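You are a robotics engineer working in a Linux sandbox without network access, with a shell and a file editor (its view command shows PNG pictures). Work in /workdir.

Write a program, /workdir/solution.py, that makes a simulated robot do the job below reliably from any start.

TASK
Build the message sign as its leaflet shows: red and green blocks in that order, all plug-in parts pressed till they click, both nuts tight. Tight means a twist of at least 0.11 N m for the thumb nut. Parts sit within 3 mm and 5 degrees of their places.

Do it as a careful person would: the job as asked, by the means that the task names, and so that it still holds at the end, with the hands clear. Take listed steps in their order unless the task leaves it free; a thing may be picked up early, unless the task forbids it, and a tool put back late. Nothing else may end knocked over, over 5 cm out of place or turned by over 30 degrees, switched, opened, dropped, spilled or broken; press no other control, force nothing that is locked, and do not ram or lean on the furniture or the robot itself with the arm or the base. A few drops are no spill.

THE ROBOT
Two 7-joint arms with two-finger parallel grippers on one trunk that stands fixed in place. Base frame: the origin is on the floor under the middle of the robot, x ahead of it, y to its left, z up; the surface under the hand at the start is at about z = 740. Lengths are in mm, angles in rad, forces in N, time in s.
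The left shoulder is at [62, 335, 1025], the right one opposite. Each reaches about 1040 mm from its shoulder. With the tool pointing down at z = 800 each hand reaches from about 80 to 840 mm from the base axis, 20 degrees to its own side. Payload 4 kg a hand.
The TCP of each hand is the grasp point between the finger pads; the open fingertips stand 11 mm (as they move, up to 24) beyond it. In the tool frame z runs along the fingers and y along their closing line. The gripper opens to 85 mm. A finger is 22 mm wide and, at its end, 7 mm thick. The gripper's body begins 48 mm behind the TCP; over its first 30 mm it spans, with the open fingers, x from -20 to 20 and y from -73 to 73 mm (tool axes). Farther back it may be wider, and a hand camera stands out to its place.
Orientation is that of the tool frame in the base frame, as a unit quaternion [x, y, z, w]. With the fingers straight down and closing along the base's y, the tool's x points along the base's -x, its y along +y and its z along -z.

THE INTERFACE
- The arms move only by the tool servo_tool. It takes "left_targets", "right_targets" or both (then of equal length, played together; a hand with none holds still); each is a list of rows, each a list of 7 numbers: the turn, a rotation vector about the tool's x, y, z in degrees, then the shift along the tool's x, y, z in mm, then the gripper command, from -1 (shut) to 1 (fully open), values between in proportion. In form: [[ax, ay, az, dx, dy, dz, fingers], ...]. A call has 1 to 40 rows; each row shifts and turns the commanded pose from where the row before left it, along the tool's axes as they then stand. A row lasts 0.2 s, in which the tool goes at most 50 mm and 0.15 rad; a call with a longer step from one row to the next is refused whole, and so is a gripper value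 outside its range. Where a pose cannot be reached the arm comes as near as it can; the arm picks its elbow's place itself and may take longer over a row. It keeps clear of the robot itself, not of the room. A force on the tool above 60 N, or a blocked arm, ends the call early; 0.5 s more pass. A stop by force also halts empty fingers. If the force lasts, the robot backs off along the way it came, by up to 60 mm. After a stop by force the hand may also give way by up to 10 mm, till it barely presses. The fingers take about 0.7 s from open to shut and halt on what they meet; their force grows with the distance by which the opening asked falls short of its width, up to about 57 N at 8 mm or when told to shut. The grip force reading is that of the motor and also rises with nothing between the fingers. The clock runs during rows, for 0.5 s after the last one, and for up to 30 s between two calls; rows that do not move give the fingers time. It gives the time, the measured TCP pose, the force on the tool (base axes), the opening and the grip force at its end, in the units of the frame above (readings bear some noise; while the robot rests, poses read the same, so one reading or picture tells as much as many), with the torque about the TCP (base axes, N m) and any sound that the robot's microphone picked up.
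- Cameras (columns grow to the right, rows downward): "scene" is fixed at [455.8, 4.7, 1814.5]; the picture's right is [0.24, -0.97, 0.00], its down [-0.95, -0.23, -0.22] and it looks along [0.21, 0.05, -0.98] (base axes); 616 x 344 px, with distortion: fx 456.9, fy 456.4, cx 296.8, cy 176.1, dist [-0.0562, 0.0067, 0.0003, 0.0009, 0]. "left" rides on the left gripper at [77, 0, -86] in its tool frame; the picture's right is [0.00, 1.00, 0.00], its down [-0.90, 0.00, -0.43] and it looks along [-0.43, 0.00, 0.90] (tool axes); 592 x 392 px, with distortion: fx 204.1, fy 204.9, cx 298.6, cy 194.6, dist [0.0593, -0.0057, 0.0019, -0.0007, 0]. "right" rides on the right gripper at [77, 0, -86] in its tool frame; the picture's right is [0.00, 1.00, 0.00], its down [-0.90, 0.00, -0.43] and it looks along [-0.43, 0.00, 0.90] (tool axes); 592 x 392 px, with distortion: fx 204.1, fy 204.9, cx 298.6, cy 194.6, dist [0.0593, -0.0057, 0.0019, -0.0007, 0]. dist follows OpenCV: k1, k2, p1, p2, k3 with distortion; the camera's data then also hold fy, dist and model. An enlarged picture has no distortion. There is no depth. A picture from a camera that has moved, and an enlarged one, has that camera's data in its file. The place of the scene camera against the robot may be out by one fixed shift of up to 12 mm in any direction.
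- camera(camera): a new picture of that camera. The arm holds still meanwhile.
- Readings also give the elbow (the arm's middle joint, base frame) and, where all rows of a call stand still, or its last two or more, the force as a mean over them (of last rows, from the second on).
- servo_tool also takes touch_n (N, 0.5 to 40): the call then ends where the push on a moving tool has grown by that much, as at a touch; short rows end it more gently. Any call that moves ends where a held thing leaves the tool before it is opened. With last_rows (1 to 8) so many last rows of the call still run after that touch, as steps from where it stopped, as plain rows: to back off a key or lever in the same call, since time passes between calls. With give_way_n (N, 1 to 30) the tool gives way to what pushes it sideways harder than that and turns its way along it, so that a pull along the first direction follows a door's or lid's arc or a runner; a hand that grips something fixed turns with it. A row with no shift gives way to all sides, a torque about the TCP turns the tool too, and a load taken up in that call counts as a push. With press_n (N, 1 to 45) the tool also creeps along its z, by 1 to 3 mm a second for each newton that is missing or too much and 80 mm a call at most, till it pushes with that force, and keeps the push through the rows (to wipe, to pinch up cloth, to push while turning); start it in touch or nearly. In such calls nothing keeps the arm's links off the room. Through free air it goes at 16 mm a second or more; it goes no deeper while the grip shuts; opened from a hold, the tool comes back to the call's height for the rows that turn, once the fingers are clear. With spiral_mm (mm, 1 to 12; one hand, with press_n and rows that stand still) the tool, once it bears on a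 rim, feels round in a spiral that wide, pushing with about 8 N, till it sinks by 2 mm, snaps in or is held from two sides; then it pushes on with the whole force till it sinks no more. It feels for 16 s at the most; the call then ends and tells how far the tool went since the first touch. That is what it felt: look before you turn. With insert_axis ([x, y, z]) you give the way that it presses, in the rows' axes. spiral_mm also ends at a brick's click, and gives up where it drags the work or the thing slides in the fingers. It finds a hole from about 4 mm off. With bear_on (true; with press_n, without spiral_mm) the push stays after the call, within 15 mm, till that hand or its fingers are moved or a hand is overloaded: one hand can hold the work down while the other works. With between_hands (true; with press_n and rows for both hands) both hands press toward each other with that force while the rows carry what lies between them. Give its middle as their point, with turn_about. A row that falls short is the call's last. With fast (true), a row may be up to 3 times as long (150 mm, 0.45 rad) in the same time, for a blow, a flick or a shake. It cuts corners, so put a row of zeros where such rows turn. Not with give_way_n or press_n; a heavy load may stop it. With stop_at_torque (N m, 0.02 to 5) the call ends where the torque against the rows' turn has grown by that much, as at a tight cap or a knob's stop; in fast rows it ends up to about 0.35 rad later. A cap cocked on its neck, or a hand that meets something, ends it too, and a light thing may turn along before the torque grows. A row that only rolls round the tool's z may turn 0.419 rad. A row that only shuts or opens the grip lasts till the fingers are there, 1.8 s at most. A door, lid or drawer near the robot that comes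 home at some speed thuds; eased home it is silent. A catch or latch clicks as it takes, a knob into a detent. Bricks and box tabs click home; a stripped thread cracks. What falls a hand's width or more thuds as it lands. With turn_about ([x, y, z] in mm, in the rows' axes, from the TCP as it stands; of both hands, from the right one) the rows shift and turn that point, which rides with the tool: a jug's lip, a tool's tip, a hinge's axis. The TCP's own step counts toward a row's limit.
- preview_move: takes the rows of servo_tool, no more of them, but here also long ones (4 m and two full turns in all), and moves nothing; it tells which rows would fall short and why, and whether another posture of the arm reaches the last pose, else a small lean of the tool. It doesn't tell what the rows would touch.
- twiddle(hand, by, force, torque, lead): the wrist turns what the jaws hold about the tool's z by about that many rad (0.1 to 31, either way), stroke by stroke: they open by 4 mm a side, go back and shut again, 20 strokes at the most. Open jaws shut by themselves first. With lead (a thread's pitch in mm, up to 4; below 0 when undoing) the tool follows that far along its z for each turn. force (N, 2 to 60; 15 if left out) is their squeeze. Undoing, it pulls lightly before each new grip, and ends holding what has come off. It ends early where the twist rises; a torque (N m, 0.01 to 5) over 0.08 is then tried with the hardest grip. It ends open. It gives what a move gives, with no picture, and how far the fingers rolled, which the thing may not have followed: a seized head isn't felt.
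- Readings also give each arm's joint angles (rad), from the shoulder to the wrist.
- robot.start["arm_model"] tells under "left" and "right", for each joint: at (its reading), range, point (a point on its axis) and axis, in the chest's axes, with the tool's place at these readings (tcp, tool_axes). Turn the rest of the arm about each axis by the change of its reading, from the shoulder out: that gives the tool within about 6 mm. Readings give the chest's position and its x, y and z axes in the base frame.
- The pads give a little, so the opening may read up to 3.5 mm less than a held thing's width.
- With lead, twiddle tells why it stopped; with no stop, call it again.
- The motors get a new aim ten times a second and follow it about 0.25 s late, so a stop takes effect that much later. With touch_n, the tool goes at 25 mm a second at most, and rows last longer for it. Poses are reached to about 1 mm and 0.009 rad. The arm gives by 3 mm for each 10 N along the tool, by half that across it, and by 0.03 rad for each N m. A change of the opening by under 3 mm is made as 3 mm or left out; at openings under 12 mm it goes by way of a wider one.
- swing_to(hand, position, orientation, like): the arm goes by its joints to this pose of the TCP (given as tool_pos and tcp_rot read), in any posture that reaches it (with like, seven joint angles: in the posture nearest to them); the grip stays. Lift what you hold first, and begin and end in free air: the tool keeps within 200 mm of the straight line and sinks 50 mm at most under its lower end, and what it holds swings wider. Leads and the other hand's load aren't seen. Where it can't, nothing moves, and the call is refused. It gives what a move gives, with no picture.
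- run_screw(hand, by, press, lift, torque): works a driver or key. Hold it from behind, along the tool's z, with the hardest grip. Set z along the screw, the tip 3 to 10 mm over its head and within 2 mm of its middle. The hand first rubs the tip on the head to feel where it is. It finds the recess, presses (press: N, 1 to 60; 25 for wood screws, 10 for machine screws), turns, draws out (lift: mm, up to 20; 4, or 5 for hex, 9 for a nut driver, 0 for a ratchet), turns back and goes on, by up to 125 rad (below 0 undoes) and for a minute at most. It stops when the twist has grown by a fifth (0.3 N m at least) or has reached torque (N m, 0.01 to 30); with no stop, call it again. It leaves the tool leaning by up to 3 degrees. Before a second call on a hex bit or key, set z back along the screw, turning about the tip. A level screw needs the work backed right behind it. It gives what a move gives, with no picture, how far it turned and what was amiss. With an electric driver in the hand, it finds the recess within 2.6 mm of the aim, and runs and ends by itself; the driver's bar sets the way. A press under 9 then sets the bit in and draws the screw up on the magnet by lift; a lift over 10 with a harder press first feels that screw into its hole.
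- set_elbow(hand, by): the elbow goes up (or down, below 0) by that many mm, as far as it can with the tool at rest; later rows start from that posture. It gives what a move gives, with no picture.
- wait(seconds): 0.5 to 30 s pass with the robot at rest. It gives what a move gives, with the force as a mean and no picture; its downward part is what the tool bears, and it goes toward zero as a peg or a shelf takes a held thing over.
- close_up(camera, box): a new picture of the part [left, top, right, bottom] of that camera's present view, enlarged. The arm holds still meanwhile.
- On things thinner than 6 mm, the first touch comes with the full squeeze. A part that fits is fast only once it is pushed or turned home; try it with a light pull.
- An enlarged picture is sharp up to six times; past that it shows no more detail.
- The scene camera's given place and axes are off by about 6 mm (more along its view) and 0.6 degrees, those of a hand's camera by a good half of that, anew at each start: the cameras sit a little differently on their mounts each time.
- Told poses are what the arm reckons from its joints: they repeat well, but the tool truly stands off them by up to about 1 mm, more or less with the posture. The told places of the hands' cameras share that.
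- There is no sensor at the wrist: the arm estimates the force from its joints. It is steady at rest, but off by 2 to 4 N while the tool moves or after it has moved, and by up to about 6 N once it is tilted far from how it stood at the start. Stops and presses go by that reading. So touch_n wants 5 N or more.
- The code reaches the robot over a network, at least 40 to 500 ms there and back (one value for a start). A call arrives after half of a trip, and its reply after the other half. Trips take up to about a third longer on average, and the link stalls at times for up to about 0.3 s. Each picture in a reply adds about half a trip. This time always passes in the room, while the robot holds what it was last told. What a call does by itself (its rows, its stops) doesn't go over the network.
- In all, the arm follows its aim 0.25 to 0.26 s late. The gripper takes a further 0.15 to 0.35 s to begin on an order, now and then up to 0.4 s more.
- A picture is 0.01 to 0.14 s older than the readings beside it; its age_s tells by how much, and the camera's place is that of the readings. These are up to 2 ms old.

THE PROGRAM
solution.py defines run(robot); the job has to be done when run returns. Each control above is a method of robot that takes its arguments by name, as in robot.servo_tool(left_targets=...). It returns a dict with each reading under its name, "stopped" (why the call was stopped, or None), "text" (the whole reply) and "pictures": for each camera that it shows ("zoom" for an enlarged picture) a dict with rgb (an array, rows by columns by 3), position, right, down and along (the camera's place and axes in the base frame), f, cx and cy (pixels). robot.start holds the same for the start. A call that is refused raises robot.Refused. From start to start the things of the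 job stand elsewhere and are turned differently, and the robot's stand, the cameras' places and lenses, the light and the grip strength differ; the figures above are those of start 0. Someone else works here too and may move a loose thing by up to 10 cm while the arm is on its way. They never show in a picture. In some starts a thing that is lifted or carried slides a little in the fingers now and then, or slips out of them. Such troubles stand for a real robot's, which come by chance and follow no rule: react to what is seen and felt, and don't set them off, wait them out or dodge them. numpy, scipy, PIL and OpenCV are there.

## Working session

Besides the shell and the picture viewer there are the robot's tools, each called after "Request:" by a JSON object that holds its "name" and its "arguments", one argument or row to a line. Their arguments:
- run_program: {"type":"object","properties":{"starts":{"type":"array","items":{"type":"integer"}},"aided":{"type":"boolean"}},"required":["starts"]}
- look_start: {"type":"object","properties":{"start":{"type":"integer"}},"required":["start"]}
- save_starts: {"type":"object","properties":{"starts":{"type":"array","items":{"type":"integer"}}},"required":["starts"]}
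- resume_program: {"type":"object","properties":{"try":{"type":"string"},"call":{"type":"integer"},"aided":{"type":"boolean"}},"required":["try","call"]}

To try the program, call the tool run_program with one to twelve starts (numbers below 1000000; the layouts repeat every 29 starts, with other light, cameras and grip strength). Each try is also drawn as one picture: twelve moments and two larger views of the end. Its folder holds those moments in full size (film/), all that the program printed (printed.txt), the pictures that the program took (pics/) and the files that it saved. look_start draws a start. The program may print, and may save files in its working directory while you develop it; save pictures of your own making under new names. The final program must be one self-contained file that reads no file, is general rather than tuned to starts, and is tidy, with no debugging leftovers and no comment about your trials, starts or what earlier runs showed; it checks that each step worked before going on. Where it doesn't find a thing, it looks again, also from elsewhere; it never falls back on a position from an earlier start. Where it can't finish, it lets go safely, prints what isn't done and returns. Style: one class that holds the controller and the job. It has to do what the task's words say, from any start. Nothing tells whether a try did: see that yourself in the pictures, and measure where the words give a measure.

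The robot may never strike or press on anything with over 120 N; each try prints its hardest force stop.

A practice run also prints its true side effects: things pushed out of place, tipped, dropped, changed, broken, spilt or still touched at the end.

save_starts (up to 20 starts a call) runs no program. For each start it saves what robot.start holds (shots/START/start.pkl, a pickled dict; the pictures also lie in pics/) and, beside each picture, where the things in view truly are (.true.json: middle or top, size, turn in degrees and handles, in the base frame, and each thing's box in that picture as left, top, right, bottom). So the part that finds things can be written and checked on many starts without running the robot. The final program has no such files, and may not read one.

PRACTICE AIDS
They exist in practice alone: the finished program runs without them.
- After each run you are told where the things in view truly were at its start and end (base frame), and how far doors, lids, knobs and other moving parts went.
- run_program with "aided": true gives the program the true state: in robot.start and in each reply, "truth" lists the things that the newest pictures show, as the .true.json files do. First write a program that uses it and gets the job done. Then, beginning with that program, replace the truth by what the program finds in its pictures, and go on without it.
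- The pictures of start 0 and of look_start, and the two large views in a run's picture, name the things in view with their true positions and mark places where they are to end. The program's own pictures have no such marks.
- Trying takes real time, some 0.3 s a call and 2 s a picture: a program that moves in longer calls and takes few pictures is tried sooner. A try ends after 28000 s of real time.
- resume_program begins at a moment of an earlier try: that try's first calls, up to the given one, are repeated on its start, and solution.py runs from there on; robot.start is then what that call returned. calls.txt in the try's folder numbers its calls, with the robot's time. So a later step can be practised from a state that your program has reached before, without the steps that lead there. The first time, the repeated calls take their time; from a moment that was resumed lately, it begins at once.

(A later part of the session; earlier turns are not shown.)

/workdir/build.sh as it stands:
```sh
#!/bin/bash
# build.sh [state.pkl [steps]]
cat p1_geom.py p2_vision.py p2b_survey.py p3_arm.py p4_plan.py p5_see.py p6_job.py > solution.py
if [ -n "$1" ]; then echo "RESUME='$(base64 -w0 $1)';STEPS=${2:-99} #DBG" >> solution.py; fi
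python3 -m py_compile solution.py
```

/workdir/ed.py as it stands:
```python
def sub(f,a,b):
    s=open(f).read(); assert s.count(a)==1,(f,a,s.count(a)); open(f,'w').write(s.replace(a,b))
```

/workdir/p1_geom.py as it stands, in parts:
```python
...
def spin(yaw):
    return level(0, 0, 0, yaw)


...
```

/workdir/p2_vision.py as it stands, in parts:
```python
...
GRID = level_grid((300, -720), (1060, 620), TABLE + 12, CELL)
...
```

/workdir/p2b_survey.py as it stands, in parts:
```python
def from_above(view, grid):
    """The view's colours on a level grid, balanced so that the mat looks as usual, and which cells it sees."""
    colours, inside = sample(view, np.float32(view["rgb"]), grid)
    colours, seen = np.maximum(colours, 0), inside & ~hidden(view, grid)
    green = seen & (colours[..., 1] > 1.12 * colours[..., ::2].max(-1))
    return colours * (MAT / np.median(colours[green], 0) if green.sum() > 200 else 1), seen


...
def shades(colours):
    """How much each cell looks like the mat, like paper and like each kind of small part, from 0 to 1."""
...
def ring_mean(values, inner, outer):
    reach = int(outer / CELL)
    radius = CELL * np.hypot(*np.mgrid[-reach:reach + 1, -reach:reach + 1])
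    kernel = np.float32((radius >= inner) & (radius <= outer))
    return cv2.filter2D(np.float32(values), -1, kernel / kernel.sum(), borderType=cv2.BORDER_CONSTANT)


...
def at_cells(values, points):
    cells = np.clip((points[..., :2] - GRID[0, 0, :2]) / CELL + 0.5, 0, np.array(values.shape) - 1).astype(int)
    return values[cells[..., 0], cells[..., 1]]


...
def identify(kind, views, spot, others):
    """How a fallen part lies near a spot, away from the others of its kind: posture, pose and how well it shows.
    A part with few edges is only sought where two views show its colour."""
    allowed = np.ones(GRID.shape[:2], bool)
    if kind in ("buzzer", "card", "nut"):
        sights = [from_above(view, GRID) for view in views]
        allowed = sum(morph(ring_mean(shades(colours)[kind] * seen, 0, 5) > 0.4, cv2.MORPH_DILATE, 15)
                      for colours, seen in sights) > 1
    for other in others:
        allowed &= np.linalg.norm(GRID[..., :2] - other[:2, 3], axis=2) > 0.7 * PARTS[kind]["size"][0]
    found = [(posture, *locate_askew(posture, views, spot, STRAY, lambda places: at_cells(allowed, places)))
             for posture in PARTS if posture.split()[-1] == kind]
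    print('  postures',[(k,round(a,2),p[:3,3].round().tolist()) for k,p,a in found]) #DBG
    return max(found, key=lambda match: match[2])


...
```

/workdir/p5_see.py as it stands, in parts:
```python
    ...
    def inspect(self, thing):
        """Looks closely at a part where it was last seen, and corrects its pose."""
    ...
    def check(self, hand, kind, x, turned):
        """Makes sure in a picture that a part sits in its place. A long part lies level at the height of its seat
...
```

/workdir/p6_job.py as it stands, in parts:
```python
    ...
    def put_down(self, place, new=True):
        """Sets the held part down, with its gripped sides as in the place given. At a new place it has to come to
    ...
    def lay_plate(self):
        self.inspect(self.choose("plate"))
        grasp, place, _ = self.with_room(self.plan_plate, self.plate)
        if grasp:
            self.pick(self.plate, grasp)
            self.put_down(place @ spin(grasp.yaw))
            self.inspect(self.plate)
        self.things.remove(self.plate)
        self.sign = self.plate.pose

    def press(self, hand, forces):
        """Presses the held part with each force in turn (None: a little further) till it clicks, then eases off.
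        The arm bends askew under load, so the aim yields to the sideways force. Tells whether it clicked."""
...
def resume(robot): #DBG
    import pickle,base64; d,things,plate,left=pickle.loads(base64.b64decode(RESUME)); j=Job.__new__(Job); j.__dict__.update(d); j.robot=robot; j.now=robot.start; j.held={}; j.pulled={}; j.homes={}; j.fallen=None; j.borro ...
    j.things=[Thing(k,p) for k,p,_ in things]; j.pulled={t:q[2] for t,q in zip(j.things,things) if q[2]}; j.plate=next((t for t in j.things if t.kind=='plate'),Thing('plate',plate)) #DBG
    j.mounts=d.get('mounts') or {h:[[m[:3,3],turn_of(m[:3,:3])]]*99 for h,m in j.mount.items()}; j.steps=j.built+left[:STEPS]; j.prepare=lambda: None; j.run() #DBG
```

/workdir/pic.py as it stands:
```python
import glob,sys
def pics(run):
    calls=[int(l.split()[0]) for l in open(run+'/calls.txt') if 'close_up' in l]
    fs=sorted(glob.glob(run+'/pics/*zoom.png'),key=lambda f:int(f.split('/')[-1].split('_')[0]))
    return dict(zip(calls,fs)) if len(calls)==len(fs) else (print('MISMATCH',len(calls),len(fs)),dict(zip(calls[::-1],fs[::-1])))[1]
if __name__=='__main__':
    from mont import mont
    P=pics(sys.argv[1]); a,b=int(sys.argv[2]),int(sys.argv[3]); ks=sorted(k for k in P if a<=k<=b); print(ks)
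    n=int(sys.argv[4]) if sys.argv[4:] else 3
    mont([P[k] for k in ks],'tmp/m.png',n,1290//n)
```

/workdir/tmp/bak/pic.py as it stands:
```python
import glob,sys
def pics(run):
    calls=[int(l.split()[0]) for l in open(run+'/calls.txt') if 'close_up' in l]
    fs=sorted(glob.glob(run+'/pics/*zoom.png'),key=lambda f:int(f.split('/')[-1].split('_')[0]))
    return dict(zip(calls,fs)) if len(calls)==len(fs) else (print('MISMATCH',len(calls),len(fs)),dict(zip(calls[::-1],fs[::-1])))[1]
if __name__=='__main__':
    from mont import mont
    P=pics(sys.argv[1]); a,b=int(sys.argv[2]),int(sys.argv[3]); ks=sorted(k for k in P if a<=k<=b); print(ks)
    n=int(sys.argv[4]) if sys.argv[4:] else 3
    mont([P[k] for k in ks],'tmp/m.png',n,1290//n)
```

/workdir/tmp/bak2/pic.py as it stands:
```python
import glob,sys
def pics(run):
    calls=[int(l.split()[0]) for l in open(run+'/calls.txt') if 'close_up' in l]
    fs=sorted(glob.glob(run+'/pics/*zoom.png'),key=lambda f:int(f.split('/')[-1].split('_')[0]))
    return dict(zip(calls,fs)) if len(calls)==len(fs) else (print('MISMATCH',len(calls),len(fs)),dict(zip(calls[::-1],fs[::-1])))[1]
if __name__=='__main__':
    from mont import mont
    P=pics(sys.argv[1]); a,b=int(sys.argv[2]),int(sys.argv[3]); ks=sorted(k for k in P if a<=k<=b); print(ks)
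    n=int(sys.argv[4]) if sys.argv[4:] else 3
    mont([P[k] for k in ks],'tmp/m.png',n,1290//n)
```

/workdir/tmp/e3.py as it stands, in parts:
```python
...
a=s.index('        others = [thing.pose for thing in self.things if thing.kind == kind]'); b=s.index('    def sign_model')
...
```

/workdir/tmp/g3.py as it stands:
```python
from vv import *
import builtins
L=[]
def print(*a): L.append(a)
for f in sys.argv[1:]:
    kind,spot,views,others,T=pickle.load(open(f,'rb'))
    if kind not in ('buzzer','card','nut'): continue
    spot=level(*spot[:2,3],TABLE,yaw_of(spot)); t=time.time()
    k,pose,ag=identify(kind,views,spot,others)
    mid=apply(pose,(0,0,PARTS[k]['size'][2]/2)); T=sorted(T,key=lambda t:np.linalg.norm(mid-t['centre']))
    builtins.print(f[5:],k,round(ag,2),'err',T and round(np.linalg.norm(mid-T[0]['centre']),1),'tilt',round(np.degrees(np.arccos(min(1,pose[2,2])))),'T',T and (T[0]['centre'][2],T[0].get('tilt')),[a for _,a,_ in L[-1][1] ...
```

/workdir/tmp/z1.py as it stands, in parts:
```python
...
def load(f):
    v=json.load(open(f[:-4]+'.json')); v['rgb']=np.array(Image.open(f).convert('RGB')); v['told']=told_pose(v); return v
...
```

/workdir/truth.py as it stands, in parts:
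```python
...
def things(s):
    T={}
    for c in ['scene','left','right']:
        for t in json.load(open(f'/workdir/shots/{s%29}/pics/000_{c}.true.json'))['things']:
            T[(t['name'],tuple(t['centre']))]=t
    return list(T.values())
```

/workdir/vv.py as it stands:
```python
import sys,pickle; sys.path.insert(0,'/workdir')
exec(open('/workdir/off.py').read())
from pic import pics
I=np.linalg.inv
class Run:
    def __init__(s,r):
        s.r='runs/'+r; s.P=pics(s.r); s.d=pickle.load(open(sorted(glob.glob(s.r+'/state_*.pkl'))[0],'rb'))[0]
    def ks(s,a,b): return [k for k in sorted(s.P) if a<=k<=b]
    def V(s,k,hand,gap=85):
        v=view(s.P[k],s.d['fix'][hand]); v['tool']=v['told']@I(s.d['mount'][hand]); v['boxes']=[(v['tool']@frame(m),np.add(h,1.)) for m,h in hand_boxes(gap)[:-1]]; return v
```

```bash
cd /workdir && sed -i 's/^def print(\*a): L.append(a)/import vv; vv.print=lambda *a: L.append(a)/' tmp/g3.py && (./px tmp/g3.py $(awk 'NR%2' tmp/falls.txt) > tmp/o1 & ./px tmp/g3.py $(awk 'NR%2==0' tmp/falls.txt) > tmp/o2; wait); sort tmp/o1 tmp/o2
```

```text
055_start111/fall_338.pkl buzzer 0.82 err 0.9 tilt 0 T (748.0, 0) [0.82, 0.44, 0.51] 36
055_start113/fall_328.pkl buzzer 0.66 err 234.7 tilt 1 T (749.0, 90) [0.66, 0.39, 0.55] 39
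055_start113/fall_334.pkl buzzer 0.66 err 403.8 tilt 1 T (749.0, 90) [0.66, 0.4, 0.62] 35
055_start113/fall_343.pkl buzzer 0.7 err 352.3 tilt 2 T (749.0, 90) [0.7, 0.4, 0.56] 38
055_start113/fall_396.pkl buzzer 0.42 err 1.8 tilt 37 T (749.0, 90) [0.42, 0.34, 0.39] 39
055_start113/fall_431.pkl buzzer 0.46 err 415.0 tilt 0 T (749.0, 90) [0.46, 0.29, 0.29] 18
055_start113/fall_435.pkl buzzer 0.39 err 433.9 tilt 1 T (749.0, 90) [0.39, 0.22, 0.27] 39
055_start113/fall_466.pkl buzzer 0.47 err 335.1 tilt 0 T (749.0, 90) [0.47, 0.31, 0.31] 15
055_start116/fall_352.pkl overturned buzzer 1.05 err 0.7 tilt 0 T (748.0, 180) [0.53, 1.05, 0.55] 26
055_start118/fall_320.pkl buzzer 1.0 err 0.8 tilt 38 T (747.0, 37) [1.0, 0.62, 0.46] 24
055_start118/fall_402.pkl overturned card 0.95 err 0.5 tilt 0 T (747.0, 180) [0.64, 0.95] 41
070_start132/fall_188.pkl overturned card 1.0 err 1.2 tilt 0 T (747.0, 180) [0.68, 1.0] 46
070_start132/fall_214.pkl card 0.92 err 1.6 tilt 0 T (747.0, 0) [0.92, 0.37] 46
071_start132/fall_103.pkl toppled nut 0.78 err 0.5 tilt 0 T (751.0, 90) [0.54, 0.47, 0.78] 23
071_start132/fall_130.pkl overturned nut 0.73 err 1.2 tilt 0 T (747.0, 180) [0.62, 0.73, 0.42] 22
071_start132/fall_156.pkl toppled nut 0.78 err 1.9 tilt 4 T (751.0, 90) [0.54, 0.5, 0.78] 22
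071_start132/fall_183.pkl nut 0.6 err 0.9 tilt 0 T (747.0, 0) [0.6, 0.48, 0.41] 23
071_start132/fall_22.pkl toppled buzzer 0.64 err 3.2 tilt 0 T (749.0, 90) [0.47, 0.48, 0.64] 22
071_start132/fall_41.pkl toppled buzzer 0.73 err 2.9 tilt 0 T (749.0, 90) [0.52, 0.62, 0.73] 26
071_start132/fall_71.pkl buzzer 0.78 err 0.7 tilt 0 T (748.0, 0) [0.78, 0.53, 0.42] 22
```

```bash
cd /workdir && cat > tmp/g6.py <<'EOF'
from vv import *
for f in open('tmp/falls.txt').read().split():
    kind,spot,views,others,T=pickle.load(open(f,'rb'))
    if kind not in ('buzzer','card','nut'): continue
    S=[from_above(v,GRID) for v in views]
    M=np.array([cv2.dilate(ring_mean(shades(c)[kind]*s,0,5),np.ones((11,11),np.uint8)) for c,s in S]); M=np.sort(M,0)[-2]
    print(f[5:],kind,'true',[round(float(at_cells(M,np.array(t['centre']))),2) for t in T[:1]],'false',at_cells(M,np.array([(654,160,0),(663,101,0),(625,-17,0.)])).round(2) if '113' in f else '')
EOF
./px tmp/g6.py
```

```text
055_start111/fall_338.pkl buzzer true [0.89] false 
055_start113/fall_328.pkl buzzer true [0.67] false [0.   0.01 0.43]
055_start113/fall_334.pkl buzzer true [0.0] false [0.33 0.11 0.53]
055_start113/fall_343.pkl buzzer true [0.0] false [0.42 0.1  0.5 ]
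055_start113/fall_396.pkl buzzer true [0.97] false [0. 0. 0.]
055_start113/fall_431.pkl buzzer true [0.0] false [0. 0. 0.]
055_start113/fall_435.pkl buzzer true [0.0] false [0. 0. 0.]
055_start113/fall_466.pkl buzzer true [0.0] false [0. 0. 0.]
055_start116/fall_352.pkl buzzer true [0.78] false 
055_start118/fall_320.pkl buzzer true [1.0] false 
055_start118/fall_402.pkl card true [3.5] false 
070_start132/fall_188.pkl card true [3.5] false 
070_start132/fall_214.pkl card true [2.03] false 
071_start132/fall_103.pkl nut true [1.0] false 
071_start132/fall_130.pkl nut true [1.0] false 
071_start132/fall_156.pkl nut true [1.0] false 
071_start132/fall_183.pkl nut true [1.0] false 
071_start132/fall_22.pkl buzzer true [1.0] false 
071_start132/fall_41.pkl buzzer true [1.0] false 
071_start132/fall_71.pkl buzzer true [0.95] false 
```

```bash
cd /workdir && cat > tmp/e4.py <<'EOF'
from ed import sub
sub('p2b_survey.py','0, 5) > 0.4, cv2.MORPH_DILATE, 15)','0, 5) > 0.6, cv2.MORPH_DILATE, 13)')
sub('p6_job.py','''            self.put_down(place @ spin(grasp.yaw))
            self.inspect(self.plate)
        self.things.remove(self.plate)
        self.sign = self.plate.pose
''','''            self.put_down(place @ spin(grasp.yaw))
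        self.things.remove(self.plate)
        self.sign = self.plate.pose
        if grasp:
            self.check(grasp.hand, "plate", 0, grasp.yaw)
            self.plate.pose = self.sign
''')
sub('p6_job.py',"j.homes={};","j.homes={t.kind:t.pose for t in j.things} if 0 else {k:p for k,p,_ in things};")
EOF
./px tmp/e4.py; ./build.sh runs/069_start138/state_80.pkl 3
```

```text
(no output)
```

Request:
{"name": "resume_program", "arguments": {
  "try": "069_start138",
  "call": 80
}}

```text
start 138: the program ran to its end; ended at 646 s after 245 calls; force stops 0; side effects: none; picture: runs/072_start138/film.png
truly, at the start (base frame, mm): sign back plate middle [727.0, -59.0, 764.0], turned -90.0 degrees; driver board middle [554.0, 102.0, 758.0], turned -91.0 degrees; sign surround middle [558.0, -263.0, 752.0], turned -88.0 degrees; sign window middle [870.0, 136.0, 755.0], turned -80.0 degrees; sign bezel middle [884.0, -253.0, 756.0], turned -86.0 degrees; green dot matrix block middle [737.0, 167.0, 747.0], turned 170.0 degrees; red dot matrix block middle [635.0, 178.0, 747.0], turned -100.0 degrees; red dot matrix block middle [644.0, -346.0, 747.0], turned 55.0 degrees; green dot matrix block middle [732.0, -282.0, 747.0], turned 150.0 degrees; red dot matrix block middle [722.0, 225.0, 747.0], turned 4.0 degrees; red dot matrix block middle [654.0, 264.0, 747.0], turned 102.0 degrees; controller card middle [715.0, -518.0, 747.0], turned 71.0 degrees; buzzer middle [624.0, -475.0, 748.0], turned 31.0 degrees; thumb nut middle [739.0, -458.0, 747.0], turned 103.0 degrees; thumb nut middle [623.0, -154.0, 747.0], turned -163.0 degrees; parts rest middle [554.0, 102.0, 747.0], turned -91.0 degrees
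truly, at the end (base frame, mm): sign back plate middle [668.0, -90.0, 764.0], turned -84.0 degrees; driver board middle [669.0, -90.0, 756.0], turned -84.0 degrees; sign surround middle [558.0, -263.0, 752.0], turned -88.0 degrees; sign window middle [870.0, 136.0, 755.0], turned -80.0 degrees; sign bezel middle [884.0, -253.0, 756.0], turned -86.0 degrees; green dot matrix block middle [737.0, 167.0, 747.0], turned 170.0 degrees; red dot matrix block middle [664.0, 119.0, 747.0], turned -112.0 degrees; red dot matrix block middle [644.0, -346.0, 747.0], turned 55.0 degrees; green dot matrix block middle [659.0, 6.0, 762.0], turned -84.0 degrees; red dot matrix block middle [722.0, 225.0, 747.0], turned 4.0 degrees; red dot matrix block middle [654.0, 264.0, 747.0], turned 102.0 degrees; controller card middle [715.0, -518.0, 747.0], turned 71.0 degrees; buzzer middle [624.0, -475.0, 748.0], turned 31.0 degrees; thumb nut middle [739.0, -458.0, 747.0], turned 103.0 degrees; thumb nut middle [619.0, -153.0, 747.0], turned -166.0 degrees; power lead middle [669.0, -625.0, 743.0]
Trouble: the back plate does not show in its place.
SHORT right stopped in row 1 (right hand): the held thing left the tool; the commanded pose is now the measured one [  0.34  -0.43 -43.39] 0.12469331698916268 49 [0.236, 1.154, -0.508, 0.813, 0.463, 1.237, 0.96] [434.1, -246.9, 1198.1] [0.2, -1.3, -0.9] ['stopped in row 1 (right hand): the held thing left the tool; the commanded pose is now the measured one']
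Trouble: the back plate slipped.
Trouble: there is no room to work.
Trouble: there is no room to work.
Trouble: there is no room to work.
The sign is built.
```

```bash
cd /workdir && cut -c1-200 runs/072_start138/log.txt | grep -v "taken\|held\|press"
```

```text
== step plate 0 t 164 call 0
  locate plate 0.75 0.98 [727.7 -59.4 739.6] 89.61
  locate plate 0.73 0.93 [727.  -59.1 739.9] 89.46
pick plate right 8.6 0 [-0.1  0.4  0.3] None
  put plate 8.0 0.8
  put plate 2.6 1.2
  CHECK plate 0.36 [ 0.56 -1.25  1.92] [ 0.2  -1.52 -0.06]
  locate plate 0.63 0.63 [680.7 -51.5 740. ] 89.36
  CHECK plate 0.37 [-0.28  0.21  0.22] [-0.21 -0.04  0.12]
  locate plate 0.6 0.63 [678.5 -49.7 740. ] 90.2
  CHECK plate 0.2 [-0.16  0.01  0.32] [0.3  0.06 0.01]
Trouble: the back plate does not show in its place.
  postures [('plate', 0.96, [679.0, -58.0, 745.0])]
  FALLEN plate 0.96 [679.5 -57.7 745.1] 89.8 [ 1.8 -0.4] spot [678. -59.]
pick plate right 9.4 0 [-0.5  0.2 -0.6] None
Trouble: the back plate slipped.
  postures [('plate', 0.97, [679.0, -61.0, 745.0])]
  FALLEN plate 0.97 [679.  -60.5 744.7] 91.0 [2.3 0. ] spot [679. -58.]
pick plate right 9.4 0 [-0.  -0.3 -0.8] None
  put plate -1.3 0.1
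stock [('plate', 726, -58, 90), ('board', 554, 102, 88), ('rest', 554, 102, 88), ('green', 732, -282, 60), ('holder', 740, -370, 0)]
== step plate 0 t 346 call 82
  locate plate 0.76 0.97 [728.6 -59.1 739.5] 89.58
Trouble: there is no room to work.
stock [('plate', 726, -58, 90), ('board', 554, 102, 90), ('rest', 554, 102, 90), ('green', 740, 169, 78), ('holder', 740, -370, 0)]
== step plate 0 t 392 call 102
  locate plate 0.76 0.97 [728.4 -59.2 739.5] 89.62
Trouble: there is no room to work.
stock [('plate', 726, -58, 90), ('board', 554, 102, 88), ('rest', 554, 102, 88), ('green', 733, -282, 60), ('holder', 740, -370, 0)]
== step plate 0 t 441 call 122
  locate plate 0.75 0.98 [728.3 -59.3 739.6] 89.6
Trouble: there is no room to work.
stock [('plate', 726, -58, 90), ('board', 554, 102, 90), ('rest', 554, 102, 90), ('green', 732, -282, 60), ('holder', 740, -370, 0)]
== step plate 0 t 488 call 142
  locate plate 0.76 0.98 [728.6 -59.4 739.6] 89.59
  locate green 0.75 1.0 [ 732.9 -281.4  739.8] 60.22
  label [1.   0.26]
  locate green 0.81 1.0 [ 732.7 -281.7  739.9] -29.73
pick green right 9.8 0 [0.1 0.8 0.3] None
  put green -0.1 0.2
  locate plate 0.72 0.96 [728.  -59.1 739.9] 89.45
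pick plate right 8.6 0 [ 0.1 -0.2  0.2] None
  put plate -1.0 0.6
  CHECK plate 0.96 [-0.02 -0.03 -1.22] [-0.38 -0.05  0.09]
== step board 0 t 570 call 187
  locate board 0.89 1.0 [554.4 102.  753.9] 89.25
  locate board 0.82 0.91 [554.4 102.  754. ] -90.75
  locate board 0.9 0.99 [554.7 101.5 753.8] 89.27
pick board right 9.2 0 [-0.6  0.3  0.6] None
  sign 0.96 [668.73 -89.55 740.  ] 96.06 [0.24 0.39 0.3 ]
   settle [ 0.64 -0.01  0.21] [0.07 0.1  0.16]
   settle [0.24 0.49 0.41] [0.23 0.27 0.24]
   settle [ 0.84 -0.11  0.71] [-0.    0.01 -0.17]
lower board right [-0.06 -0.01  1.01] False False ends [0.7 1.1] [-0.23  0.1   0.07] [0.7, -0.1, -2.3]
  CHECK board 0.99 [ 0.04 -0.34 -0.76] [0.45 0.03 0.02]
== step green 96 t 605 call 215
  locate green 0.8 1.0 [ 672.5 -432.   739.9] 0.2
  label [0.31 1.01]
  locate green 0.79 1.0 [ 672.5 -432.   739.8] -179.79
pick green right 9.9 0 [-0.1 -0.2 -0.3] None
  sign 0.99 [668.47 -89.74 739.97] 96.02 [0.13 0.14 0.25]
   settle [0.62 0.42 0.19] [ 0.04 -0.11 -0.26]
lower green right [-0.08  0.22  0.79] False False 
The sign is built.
```

```bash
cd /workdir && ./build.sh && sed -i "s/^SKIP=.*/SKIP=('holder','plate')/" tmp/exp_drop.py && cat tmp/exp_drop.py >> solution.py && cat >> solution.py <<'EOF'
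def print(*a,**k):
    with open('log.txt','a') as f: builtins.print(*a,**k,file=f)
    if str(a[0]).startswith(('Stopped','The sign')) or str(a[0]).startswith('Trouble') and 'slipped' not in a[0]: builtins.print(*a,**k)
EOF
```

```text
(no output)
```

Request:
{"name": "run_program", "arguments": {
  "starts": [132,133,134,139,140,141],
  "aided": true
}}

```text
start 132: the program crashed; ended at 1488 s after 614 calls; force stops 0; side effects: none; picture: runs/073_start132/film.png
truly, at the start (base frame, mm): sign back plate middle [618.0, -91.0, 764.0], turned -86.0 degrees; driver board middle [454.0, 112.0, 758.0], turned -92.0 degrees; sign surround middle [467.0, -272.0, 752.0], turned -88.0 degrees; sign window middle [721.0, 109.0, 755.0], turned -93.0 degrees; sign bezel middle [762.0, -254.0, 756.0], turned -86.0 degrees; green dot matrix block middle [618.0, 224.0, 747.0], turned 169.0 degrees; red dot matrix block middle [560.0, 155.0, 747.0], turned -44.0 degrees; red dot matrix block middle [565.0, -510.0, 747.0], turned 51.0 degrees; green dot matrix block middle [740.0, -475.0, 747.0], turned 121.0 degrees; red dot matrix block middle [570.0, 309.0, 747.0], turned -63.0 degrees; red dot matrix block middle [634.0, 128.0, 747.0], turned -84.0 degrees; controller card middle [666.0, -489.0, 747.0], turned 12.0 degrees; buzzer middle [552.0, -334.0, 748.0], turned -7.0 degrees; thumb nut middle [547.0, -289.0, 747.0], turned 50.0 degrees; thumb nut middle [578.0, -407.0, 747.0], turned 101.0 degrees; parts rest middle [454.0, 112.0, 747.0], turned -92.0 degrees
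truly, at the end (base frame, mm): 
Traceback (most recent call last):
  File "solution.py", line 1743, in run
    Job(robot).run()
    ~~~~~~~~~~~~~~^^
  File "solution.py", line 1717, in run
    working = self.persist(self.next_step, self.look_again)
  File "solution.py", line 1707, in persist
    remedy()
    ~~~~~~^^
  File "solution.py", line 1697, in look_again
    self.persist(self.retrieve, self.empty_hands, 3)
    ~~~~~~~~~~~~^^^^^^^^^^^^^^^^^^^^^^^^^^^^^^^^^^^^
  File "solution.py", line 1708, in persist
    action()
    ~~~~~~^^
  File "solution.py", line 1429, in retrieve
    thing = self.find_fallen(self.fallen.kind.split()[-1], self.fallen.pose)
  File "solution.py", line 1773, in find
    w={'card':'controller','nut':'thumb'}.get(kind,kind); T=[t for t in T or [] if w in t['name'] and 'holder' not in t['name']]
                                                                        ^^^^^^^
TypeError: 'function' object is not iterable

start 133: the program ran to its end; ended at 498 s after 223 calls; force stops 0; side effects: none; picture: runs/073_start133/film.png
truly, at the start (base frame, mm): sign back plate middle [572.0, 37.0, 764.0], turned -91.0 degrees; driver board middle [460.0, 253.0, 758.0], turned -93.0 degrees; sign surround middle [486.0, -153.0, 752.0], turned -92.0 degrees; sign window middle [753.0, 267.0, 755.0], turned -97.0 degrees; sign bezel middle [713.0, -186.0, 756.0], turned -93.0 degrees; green dot matrix block middle [648.0, 178.0, 747.0], turned 99.0 degrees; red dot matrix block middle [554.0, 345.0, 747.0], turned -53.0 degrees; red dot matrix block middle [627.0, -214.0, 747.0], turned -23.0 degrees; green dot matrix block middle [793.0, -156.0, 747.0], turned 92.0 degrees; red dot matrix block middle [662.0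, 358.0, 747.0], turned -97.0 degrees; red dot matrix block middle [586.0, 275.0, 747.0], turned 30.0 degrees; controller card middle [473.0, -374.0, 747.0], turned -44.0 degrees; buzzer middle [551.0, -257.0, 748.0], turned 68.0 degrees; thumb nut middle [423.0, -228.0, 747.0], turned -122.0 degrees; thumb nut middle [682.0, -399.0, 747.0], turned 7.0 degrees; parts rest middle [460.0, 253.0, 747.0], turned -93.0 degrees
truly, at the end (base frame, mm): sign back plate middle [572.0, 37.0, 764.0], turned -91.0 degrees; driver board middle [468.0, 216.0, 758.0], turned -93.0 degrees; sign surround middle [486.0, -153.0, 752.0], turned -92.0 degrees; sign window middle [753.0, 267.0, 755.0], turned -97.0 degrees; sign bezel middle [713.0, -186.0, 756.0], turned -93.0 degrees; green dot matrix block middle [648.0, 178.0, 747.0], turned 99.0 degrees; red dot matrix block middle [554.0, 345.0, 747.0], turned -53.0 degrees; red dot matrix block middle [627.0, -214.0, 747.0], turned -23.0 degrees; green dot matrix block middle [793.0, -156.0, 747.0], turned 92.0 degrees; red dot matrix block middle [662.0, 358.0, 747.0], turned -97.0 degrees; red dot matrix block middle [586.0, 275.0, 747.0], turned 30.0 degrees; controller card middle [473.0, -374.0, 747.0], turned -44.0 degrees; buzzer middle [551.0, -257.0, 748.0], turned 68.0 degrees; thumb nut middle [423.0, -228.0, 747.0], turned -122.0 degrees; thumb nut middle [682.0, -399.0, 747.0], turned 7.0 degrees; power lead middle [569.0, -525.0, 743.0]
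Trouble: the fingers missed the driver board.
Trouble: the fingers missed the driver board.
Trouble: the fingers missed the driver board.
Trouble: the fingers missed the driver board.
Trouble: the fingers missed the driver board.
Stopped. Not fitted: driver board, green block, red block, red block, green block, red block, red block, buzzer, controller card, surround, window, bezel, thumb nut, thumb nut.

start 134: the program crashed; ended at 1107 s after 495 calls; force stops 0; side effects: none; picture: runs/073_start134/film.png
truly, at the start (base frame, mm): sign back plate middle [611.0, 70.0, 764.0], turned -87.0 degrees; driver board middle [462.0, 264.0, 758.0], turned -89.0 degrees; sign surround middle [493.0, -94.0, 752.0], turned -92.0 degrees; sign window middle [734.0, 259.0, 755.0], turned -90.0 degrees; sign bezel middle [728.0, -149.0, 756.0], turned -87.0 degrees; green dot matrix block middle [574.0, 391.0, 747.0], turned 80.0 degrees; red dot matrix block middle [549.0, 310.0, 747.0], turned 109.0 degrees; red dot matrix block middle [569.0, -338.0, 747.0], turned 168.0 degrees; green dot matrix block middle [577.0, -203.0, 747.0], turned -90.0 degrees; red dot matrix block middle [578.0, 458.0, 747.0], turned -163.0 degrees; red dot matrix block middle [614.0, 309.0, 747.0], turned 151.0 degrees; controller card middle [649.0, -300.0, 747.0], turned -64.0 degrees; buzzer middle [424.0, -64.0, 748.0], turned -47.0 degrees; thumb nut middle [514.0, -363.0, 747.0], turned 2.0 degrees; thumb nut middle [700.0, -383.0, 747.0], turned 158.0 degrees; parts rest middle [462.0, 264.0, 747.0], turned -89.0 degrees
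truly, at the end (base frame, mm): 
Trouble: the fingers missed the red block.
Trouble: something lies where the green block is to go.
Trouble: something lies where the green block is to go.
Traceback (most recent call last):
  File "solution.py", line 1743, in run
    Job(robot).run()
    ~~~~~~~~~~~~~~^^
  File "solution.py", line 1717, in run
    working = self.persist(self.next_step, self.look_again)
  File "solution.py", line 1707, in persist
    remedy()
    ~~~~~~^^
  File "solution.py", line 1697, in look_again
    self.persist(self.retrieve, self.empty_hands, 3)
    ~~~~~~~~~~~~^^^^^^^^^^^^^^^^^^^^^^^^^^^^^^^^^^^^
  File "solution.py", line 1708, in persist
    action()
    ~~~~~~^^
  File "solution.py", line 1429, in retrieve
    thing = self.find_fallen(self.fallen.kind.split()[-1], self.fallen.pose)
  File "solution.py", line 1773, in find
    w={'card':'controller','nut':'thumb'}.get(kind,kind); T=[t for t in T or [] if w in t['name'] and 'holder' not in t['name']]
                                                                        ^^^^^^^
TypeError: 'function' object is not iterable

start 139: the program crashed; ended at 487 s after 217 calls; force stops 0; side effects: none; picture: runs/073_start139/film.png
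truly, at the start (base frame, mm): sign back plate middle [611.0, -123.0, 764.0], turned -89.0 degrees; driver board middle [460.0, 104.0, 758.0], turned -96.0 degrees; sign surround middle [466.0, -352.0, 752.0], turned -95.0 degrees; sign window middle [771.0, 33.0, 755.0], turned -91.0 degrees; sign bezel middle [714.0, -333.0, 756.0], turned -87.0 degrees; green dot matrix block middle [569.0, 152.0, 747.0], turned 60.0 degrees; red dot matrix block middle [679.0, 234.0, 747.0], turned -131.0 degrees; red dot matrix block middle [698.0, -575.0, 747.0], turned 164.0 degrees; green dot matrix block middle [558.0, -403.0, 747.0], turned -61.0 degrees; red dot matrix block middle [552.0, 234.0, 747.0], turned -2.0 degrees; red dot matrix block middle [667.0, 108.0, 747.0], turned -105.0 degrees; controller card middle [628.0, -475.0, 747.0], turned 170.0 degrees; buzzer middle [687.0, -69.0, 748.0], turned -106.0 degrees; thumb nut middle [808.0, -364.0, 747.0], turned 176.0 degrees; thumb nut middle [629.0, -357.0, 747.0], turned 10.0 degrees; parts rest middle [460.0, 104.0, 747.0], turned -96.0 degrees
truly, at the end (base frame, mm): 
Traceback (most recent call last):
  File "solution.py", line 1743, in run
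    Job(robot).run()
    ~~~~~~~~~~~~~~^^
  File "solution.py", line 1717, in run
    working = self.persist(self.next_step, self.look_again)
  File "solution.py", line 1707, in persist
    remedy()
    ~~~~~~^^
  File "solution.py", line 1697, in look_again
    self.persist(self.retrieve, self.empty_hands, 3)
    ~~~~~~~~~~~~^^^^^^^^^^^^^^^^^^^^^^^^^^^^^^^^^^^^
  File "solution.py", line 1708, in persist
    action()
    ~~~~~~^^
  File "solution.py", line 1429, in retrieve
    thing = self.find_fallen(self.fallen.kind.split()[-1], self.fallen.pose)
  File "solution.py", line 1773, in find
    w={'card':'controller','nut':'thumb'}.get(kind,kind); T=[t for t in T or [] if w in t['name'] and 'holder' not in t['name']]
                                                                        ^^^^^^^
TypeError: 'function' object is not iterable

start 140: the program crashed; ended at 914 s after 407 calls; force stops 0; side effects: none; picture: runs/073_start140/film.png
truly, at the start (base frame, mm): sign back plate middle [633.0, 31.0, 764.0], turned -87.0 degrees; driver board middle [522.0, 228.0, 758.0], turned -88.0 degrees; sign surround middle [538.0, -132.0, 752.0], turned -89.0 degrees; sign window middle [819.0, 233.0, 755.0], turned -79.0 degrees; sign bezel middle [778.0, -165.0, 756.0], turned -90.0 degrees; green dot matrix block middle [595.0, 412.0, 747.0], turned -133.0 degrees; red dot matrix block middle [609.0, 277.0, 747.0], turned -155.0 degrees; red dot matrix block middle [638.0, -243.0, 747.0], turned 96.0 degrees; green dot matrix block middle [544.0, -363.0, 747.0], turned -163.0 degrees; red dot matrix block middle [677.0, 407.0, 747.0], turned 51.0 degrees; red dot matrix block middle [701.0, 257.0, 747.0], turned -164.0 degrees; controller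 card middle [854.0, -131.0, 747.0], turned -2.0 degrees; buzzer middle [682.0, -347.0, 748.0], turned -9.0 degrees; thumb nut middle [488.0, -339.0, 747.0], turned -120.0 degrees; thumb nut middle [724.0, 112.0, 747.0], turned 121.0 degrees; parts rest middle [522.0, 228.0, 747.0], turned -88.0 degrees
truly, at the end (base frame, mm): 
Trouble: the green block is not where it was seen.
Traceback (most recent call last):
  File "solution.py", line 1743, in run
    Job(robot).run()
    ~~~~~~~~~~~~~~^^
  File "solution.py", line 1717, in run
    working = self.persist(self.next_step, self.look_again)
  File "solution.py", line 1707, in persist
    remedy()
    ~~~~~~^^
  File "solution.py", line 1697, in look_again
    self.persist(self.retrieve, self.empty_hands, 3)
    ~~~~~~~~~~~~^^^^^^^^^^^^^^^^^^^^^^^^^^^^^^^^^^^^
  File "solution.py", line 1708, in persist
    action()
    ~~~~~~^^
  File "solution.py", line 1429, in retrieve
    thing = self.find_fallen(self.fallen.kind.split()[-1], self.fallen.pose)
  File "solution.py", line 1773, in find
    w={'card':'controller','nut':'thumb'}.get(kind,kind); T=[t for t in T or [] if w in t['name'] and 'holder' not in t['name']]
                                                                        ^^^^^^^
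TypeError: 'function' object is not iterable

start 141: the program ran to its end; ended at 1056 s after 493 calls; force stops 0; side effects: none; picture: runs/073_start141/film.png
truly, at the start (base frame, mm): sign back plate middle [672.0, -51.0, 764.0], turned -94.0 degrees; driver board middle [539.0, 143.0, 758.0], turned -101.0 degrees; sign surround middle [530.0, -215.0, 752.0], turned -90.0 degrees; sign window middle [778.0, 175.0, 755.0], turned -90.0 degrees; sign bezel middle [779.0, -198.0, 756.0], turned -91.0 degrees; green dot matrix block middle [698.0, 355.0, 747.0], turned -135.0 degrees; red dot matrix block middle [694.0, 205.0, 747.0], turned 160.0 degrees; red dot matrix block middle [868.0, -405.0, 747.0], turned 79.0 degrees; green dot matrix block middle [638.0, -318.0, 747.0], turned -91.0 degrees; red dot matrix block middle [649.0, 282.0, 747.0], turned 29.0 degrees; red dot matrix block middle [508.0, 368.0, 747.0], turned -178.0 degrees; controller card middle [797.0, -458.0, 747.0], turned -138.0 degrees; buzzer middle [469.0, -110.0, 748.0], turned 168.0 degrees; thumb nut middle [703.0, -419.0, 747.0], turned 95.0 degrees; thumb nut middle [589.0, -243.0, 747.0], turned 20.0 degrees; parts rest middle [539.0, 143.0, 747.0], turned -101.0 degrees
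truly, at the end (base frame, mm): sign back plate middle [672.0, -51.0, 764.0], turned -94.0 degrees; driver board middle [672.0, -51.0, 756.0], turned -94.0 degrees; sign surround middle [529.0, -215.0, 752.0], turned -90.0 degrees; sign window middle [778.0, 175.0, 755.0], turned -90.0 degrees; sign bezel middle [779.0, -198.0, 756.0], turned -91.0 degrees; green dot matrix block middle [697.0, 302.0, 759.0], turned 129.0 degrees; red dot matrix block middle [687.0, 149.0, 747.0], turned 131.0 degrees; red dot matrix block middle [868.0, -405.0, 747.0], turned 79.0 degrees; green dot matrix block middle [679.0, 46.0, 762.0], turned -94.0 degrees; red dot matrix block middle [676.0, 7.0, 762.0], turned -94.0 degrees; red dot matrix block middle [673.0, -32.0, 762.0], turned 86.0 degrees; controller card middle [797.0, -458.0, 747.0], turned -138.0 degrees; buzzer middle [469.0, -110.0, 748.0], turned 168.0 degrees; thumb nut middle [703.0, -419.0, 747.0], turned 95.0 degrees; thumb nut middle [589.0, -243.0, 747.0], turned 20.0 degrees; power lead middle [619.0, -575.0, 743.0]
Trouble: no green block is in sight.
Trouble: no green block is in sight.
Trouble: no green block is in sight.
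Trouble: no green block is in sight.
Trouble: no green block is in sight.
Trouble: no green block is in sight.
Stopped. Not fitted: green block, red block, red block, buzzer, controller card, surround, window, bezel, thumb nut, thumb nut.
```

```bash
cd /workdir && ls && wc -l p*.py && cat build.sh && cat p1_geom.py
```

```text
__pycache__
build.sh
core.py
dev.py
ed.py
ex1.py
ex10.py
ex2.py
ex3.py
ex4.py
ex5.py
ex6.py
ex7.py
ex8.py
ex9.py
lib.py
lib2.py
mont.py
off.py
p1_geom.py
p2_vision.py
p2b_survey.py
p3_arm.py
p4_plan.py
p5_see.py
p6_job.py
pic.py
pics
px
rep.sh
runs
shots
solution.py
st.py
start0
tmp
truth.py
vv.py
  117 p1_geom.py
  363 p2_vision.py
  189 p2b_survey.py
  217 p3_arm.py
  155 p4_plan.py
  289 p5_see.py
  418 p6_job.py
   10 pic.py
 1758 total
#!/bin/bash
# build.sh [state.pkl [steps]]
cat p1_geom.py p2_vision.py p2b_survey.py p3_arm.py p4_plan.py p5_see.py p6_job.py > solution.py
if [ -n "$1" ]; then echo "RESUME='$(base64 -w0 $1)';STEPS=${2:-99} #DBG" >> solution.py; fi
python3 -m py_compile solution.py
from collections import namedtuple
from itertools import product

import cv2
import numpy as np
from scipy.ndimage import gaussian_filter1d
from scipy.optimize import least_squares
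from scipy.spatial import cKDTree
from scipy.spatial.transform import Rotation

HANDS = ("left", "right")
DOWN = np.diag([-1.0, 1.0, -1.0])
UP = np.array([0.0, 0.0, 1.0])
TABLE = 740.0
CRUISE = 840.0
CALIBRATION = ((-90, 180, 15, 0), (-90, 300, 25, 0), (0, 300, 5, 0), (0, 180, 32, 0), (0, 200, 20, 22),
               (90, 200, 20, 22), (90, 180, 15, 0), (90, 300, 25, 0))


def turn(vector):
    return Rotation.from_rotvec(np.radians(np.asarray(vector, float))).as_matrix()


def turn_of(matrix):
    return np.degrees(Rotation.from_matrix(matrix).as_rotvec())


def frame(position, axes=np.eye(3)):
    pose = np.eye(4)
    pose[:3, :3], pose[:3, 3] = axes, position
    return pose


def level(x, y, z, yaw=0.0):
    return frame((x, y, z), turn((0, 0, yaw)))


def spin(yaw):
    return level(0, 0, 0, yaw)


def apply(pose, points):
    return np.asarray(points, float) @ pose[:3, :3].T + pose[:3, 3]


def shifted(pose, by):
    return frame(pose[:3, 3] + by, pose[:3, :3])


def distance(first, second):
    return float(np.linalg.norm(first[:3, 3] - second[:3, 3]))


def angle(first, second):
    return float(np.linalg.norm(turn_of(first[:3, :3].T @ second[:3, :3])))


def leaning(heading, by):
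    """The lean that makes the fingers point toward a heading, by so many degrees."""
    return by * np.array([np.sin(np.radians(heading)), -np.cos(np.radians(heading))])


def yaw_of(pose):
    return float(np.degrees(np.arctan2(pose[1, 0], pose[0, 0])))


def wrap(angle, period=360.0):
    return (angle + period / 2) % period - period / 2


def tool_pose(position, yaw, lean=(0.0, 0.0)):
    return frame(position, turn((lean[0], lean[1], 0)) @ turn((0, 0, yaw)) @ DOWN)


def yaw_and_lean(pose):
    back = -pose[:3, 2]
    axis = np.cross(UP, back)
    lean = axis * np.degrees(np.arctan2(np.linalg.norm(axis), back[2])) / max(np.linalg.norm(axis), 1e-12)
    return yaw_of(turn(-lean) @ pose[:3, :3] @ DOWN), lean[:2]


def lean_of(pose):
    return float(np.linalg.norm(yaw_and_lean(pose)[1]))


def tip_depth(opening):
    return -32.85 + np.sqrt(57.15 ** 2 - (opening / 2 - 6.5) ** 2)


def project(view, points):
    seen = (np.asarray(points, float) - view["pose"][:3, 3]) @ view["pose"][:3, :3]
    depth = np.maximum(seen[..., 2], 1e-3)
    x, y = seen[..., 0] / depth, seen[..., 1] / depth
    if view.get("dist") is not None:
        k1, k2, p1, p2, k3 = view["dist"]
        r2 = np.minimum(x * x + y * y, 6.0)
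        gain = 1 + r2 * (k1 + r2 * (k2 + r2 * k3))
        x, y = (x * gain + 2 * p1 * x * y + p2 * (r2 + 2 * x * x),
                y * gain + p1 * (r2 + 2 * y * y) + 2 * p2 * x * y)
    return np.stack([view["cx"] + view["f"] * x, view["cy"] + view.get("fy", view["f"]) * y], -1)


def told_pose(picture):
    u, _, v = np.linalg.svd(np.stack([picture["right"], picture["down"], picture["along"]], 1))
    return frame(picture["position"], u @ v)


def hand_boxes(opening):
    """Boxes that cover the gripper in its tool frame, each as a middle and half sizes; the camera's is last."""
    tip = tip_depth(opening)
    fingers = [box for side in (-1, 1) for box in (((0, side * (opening / 2 + 4), tip - 19), (11, 4, 19)),
                                                   ((0, side * (opening / 2 + 15), tip - 48), (14, 16, 18)))]
    return fingers + [((0, 0, -63), (20, 73, 15)), ((0, 0, -190), (45, 45, 112)), ((75, 0, -105), (25, 40, 22))]


def notes(text): return [l[:150] for l in text.split('\n') if not l.startswith(('left','right','chest','clock'))] #DBG
```

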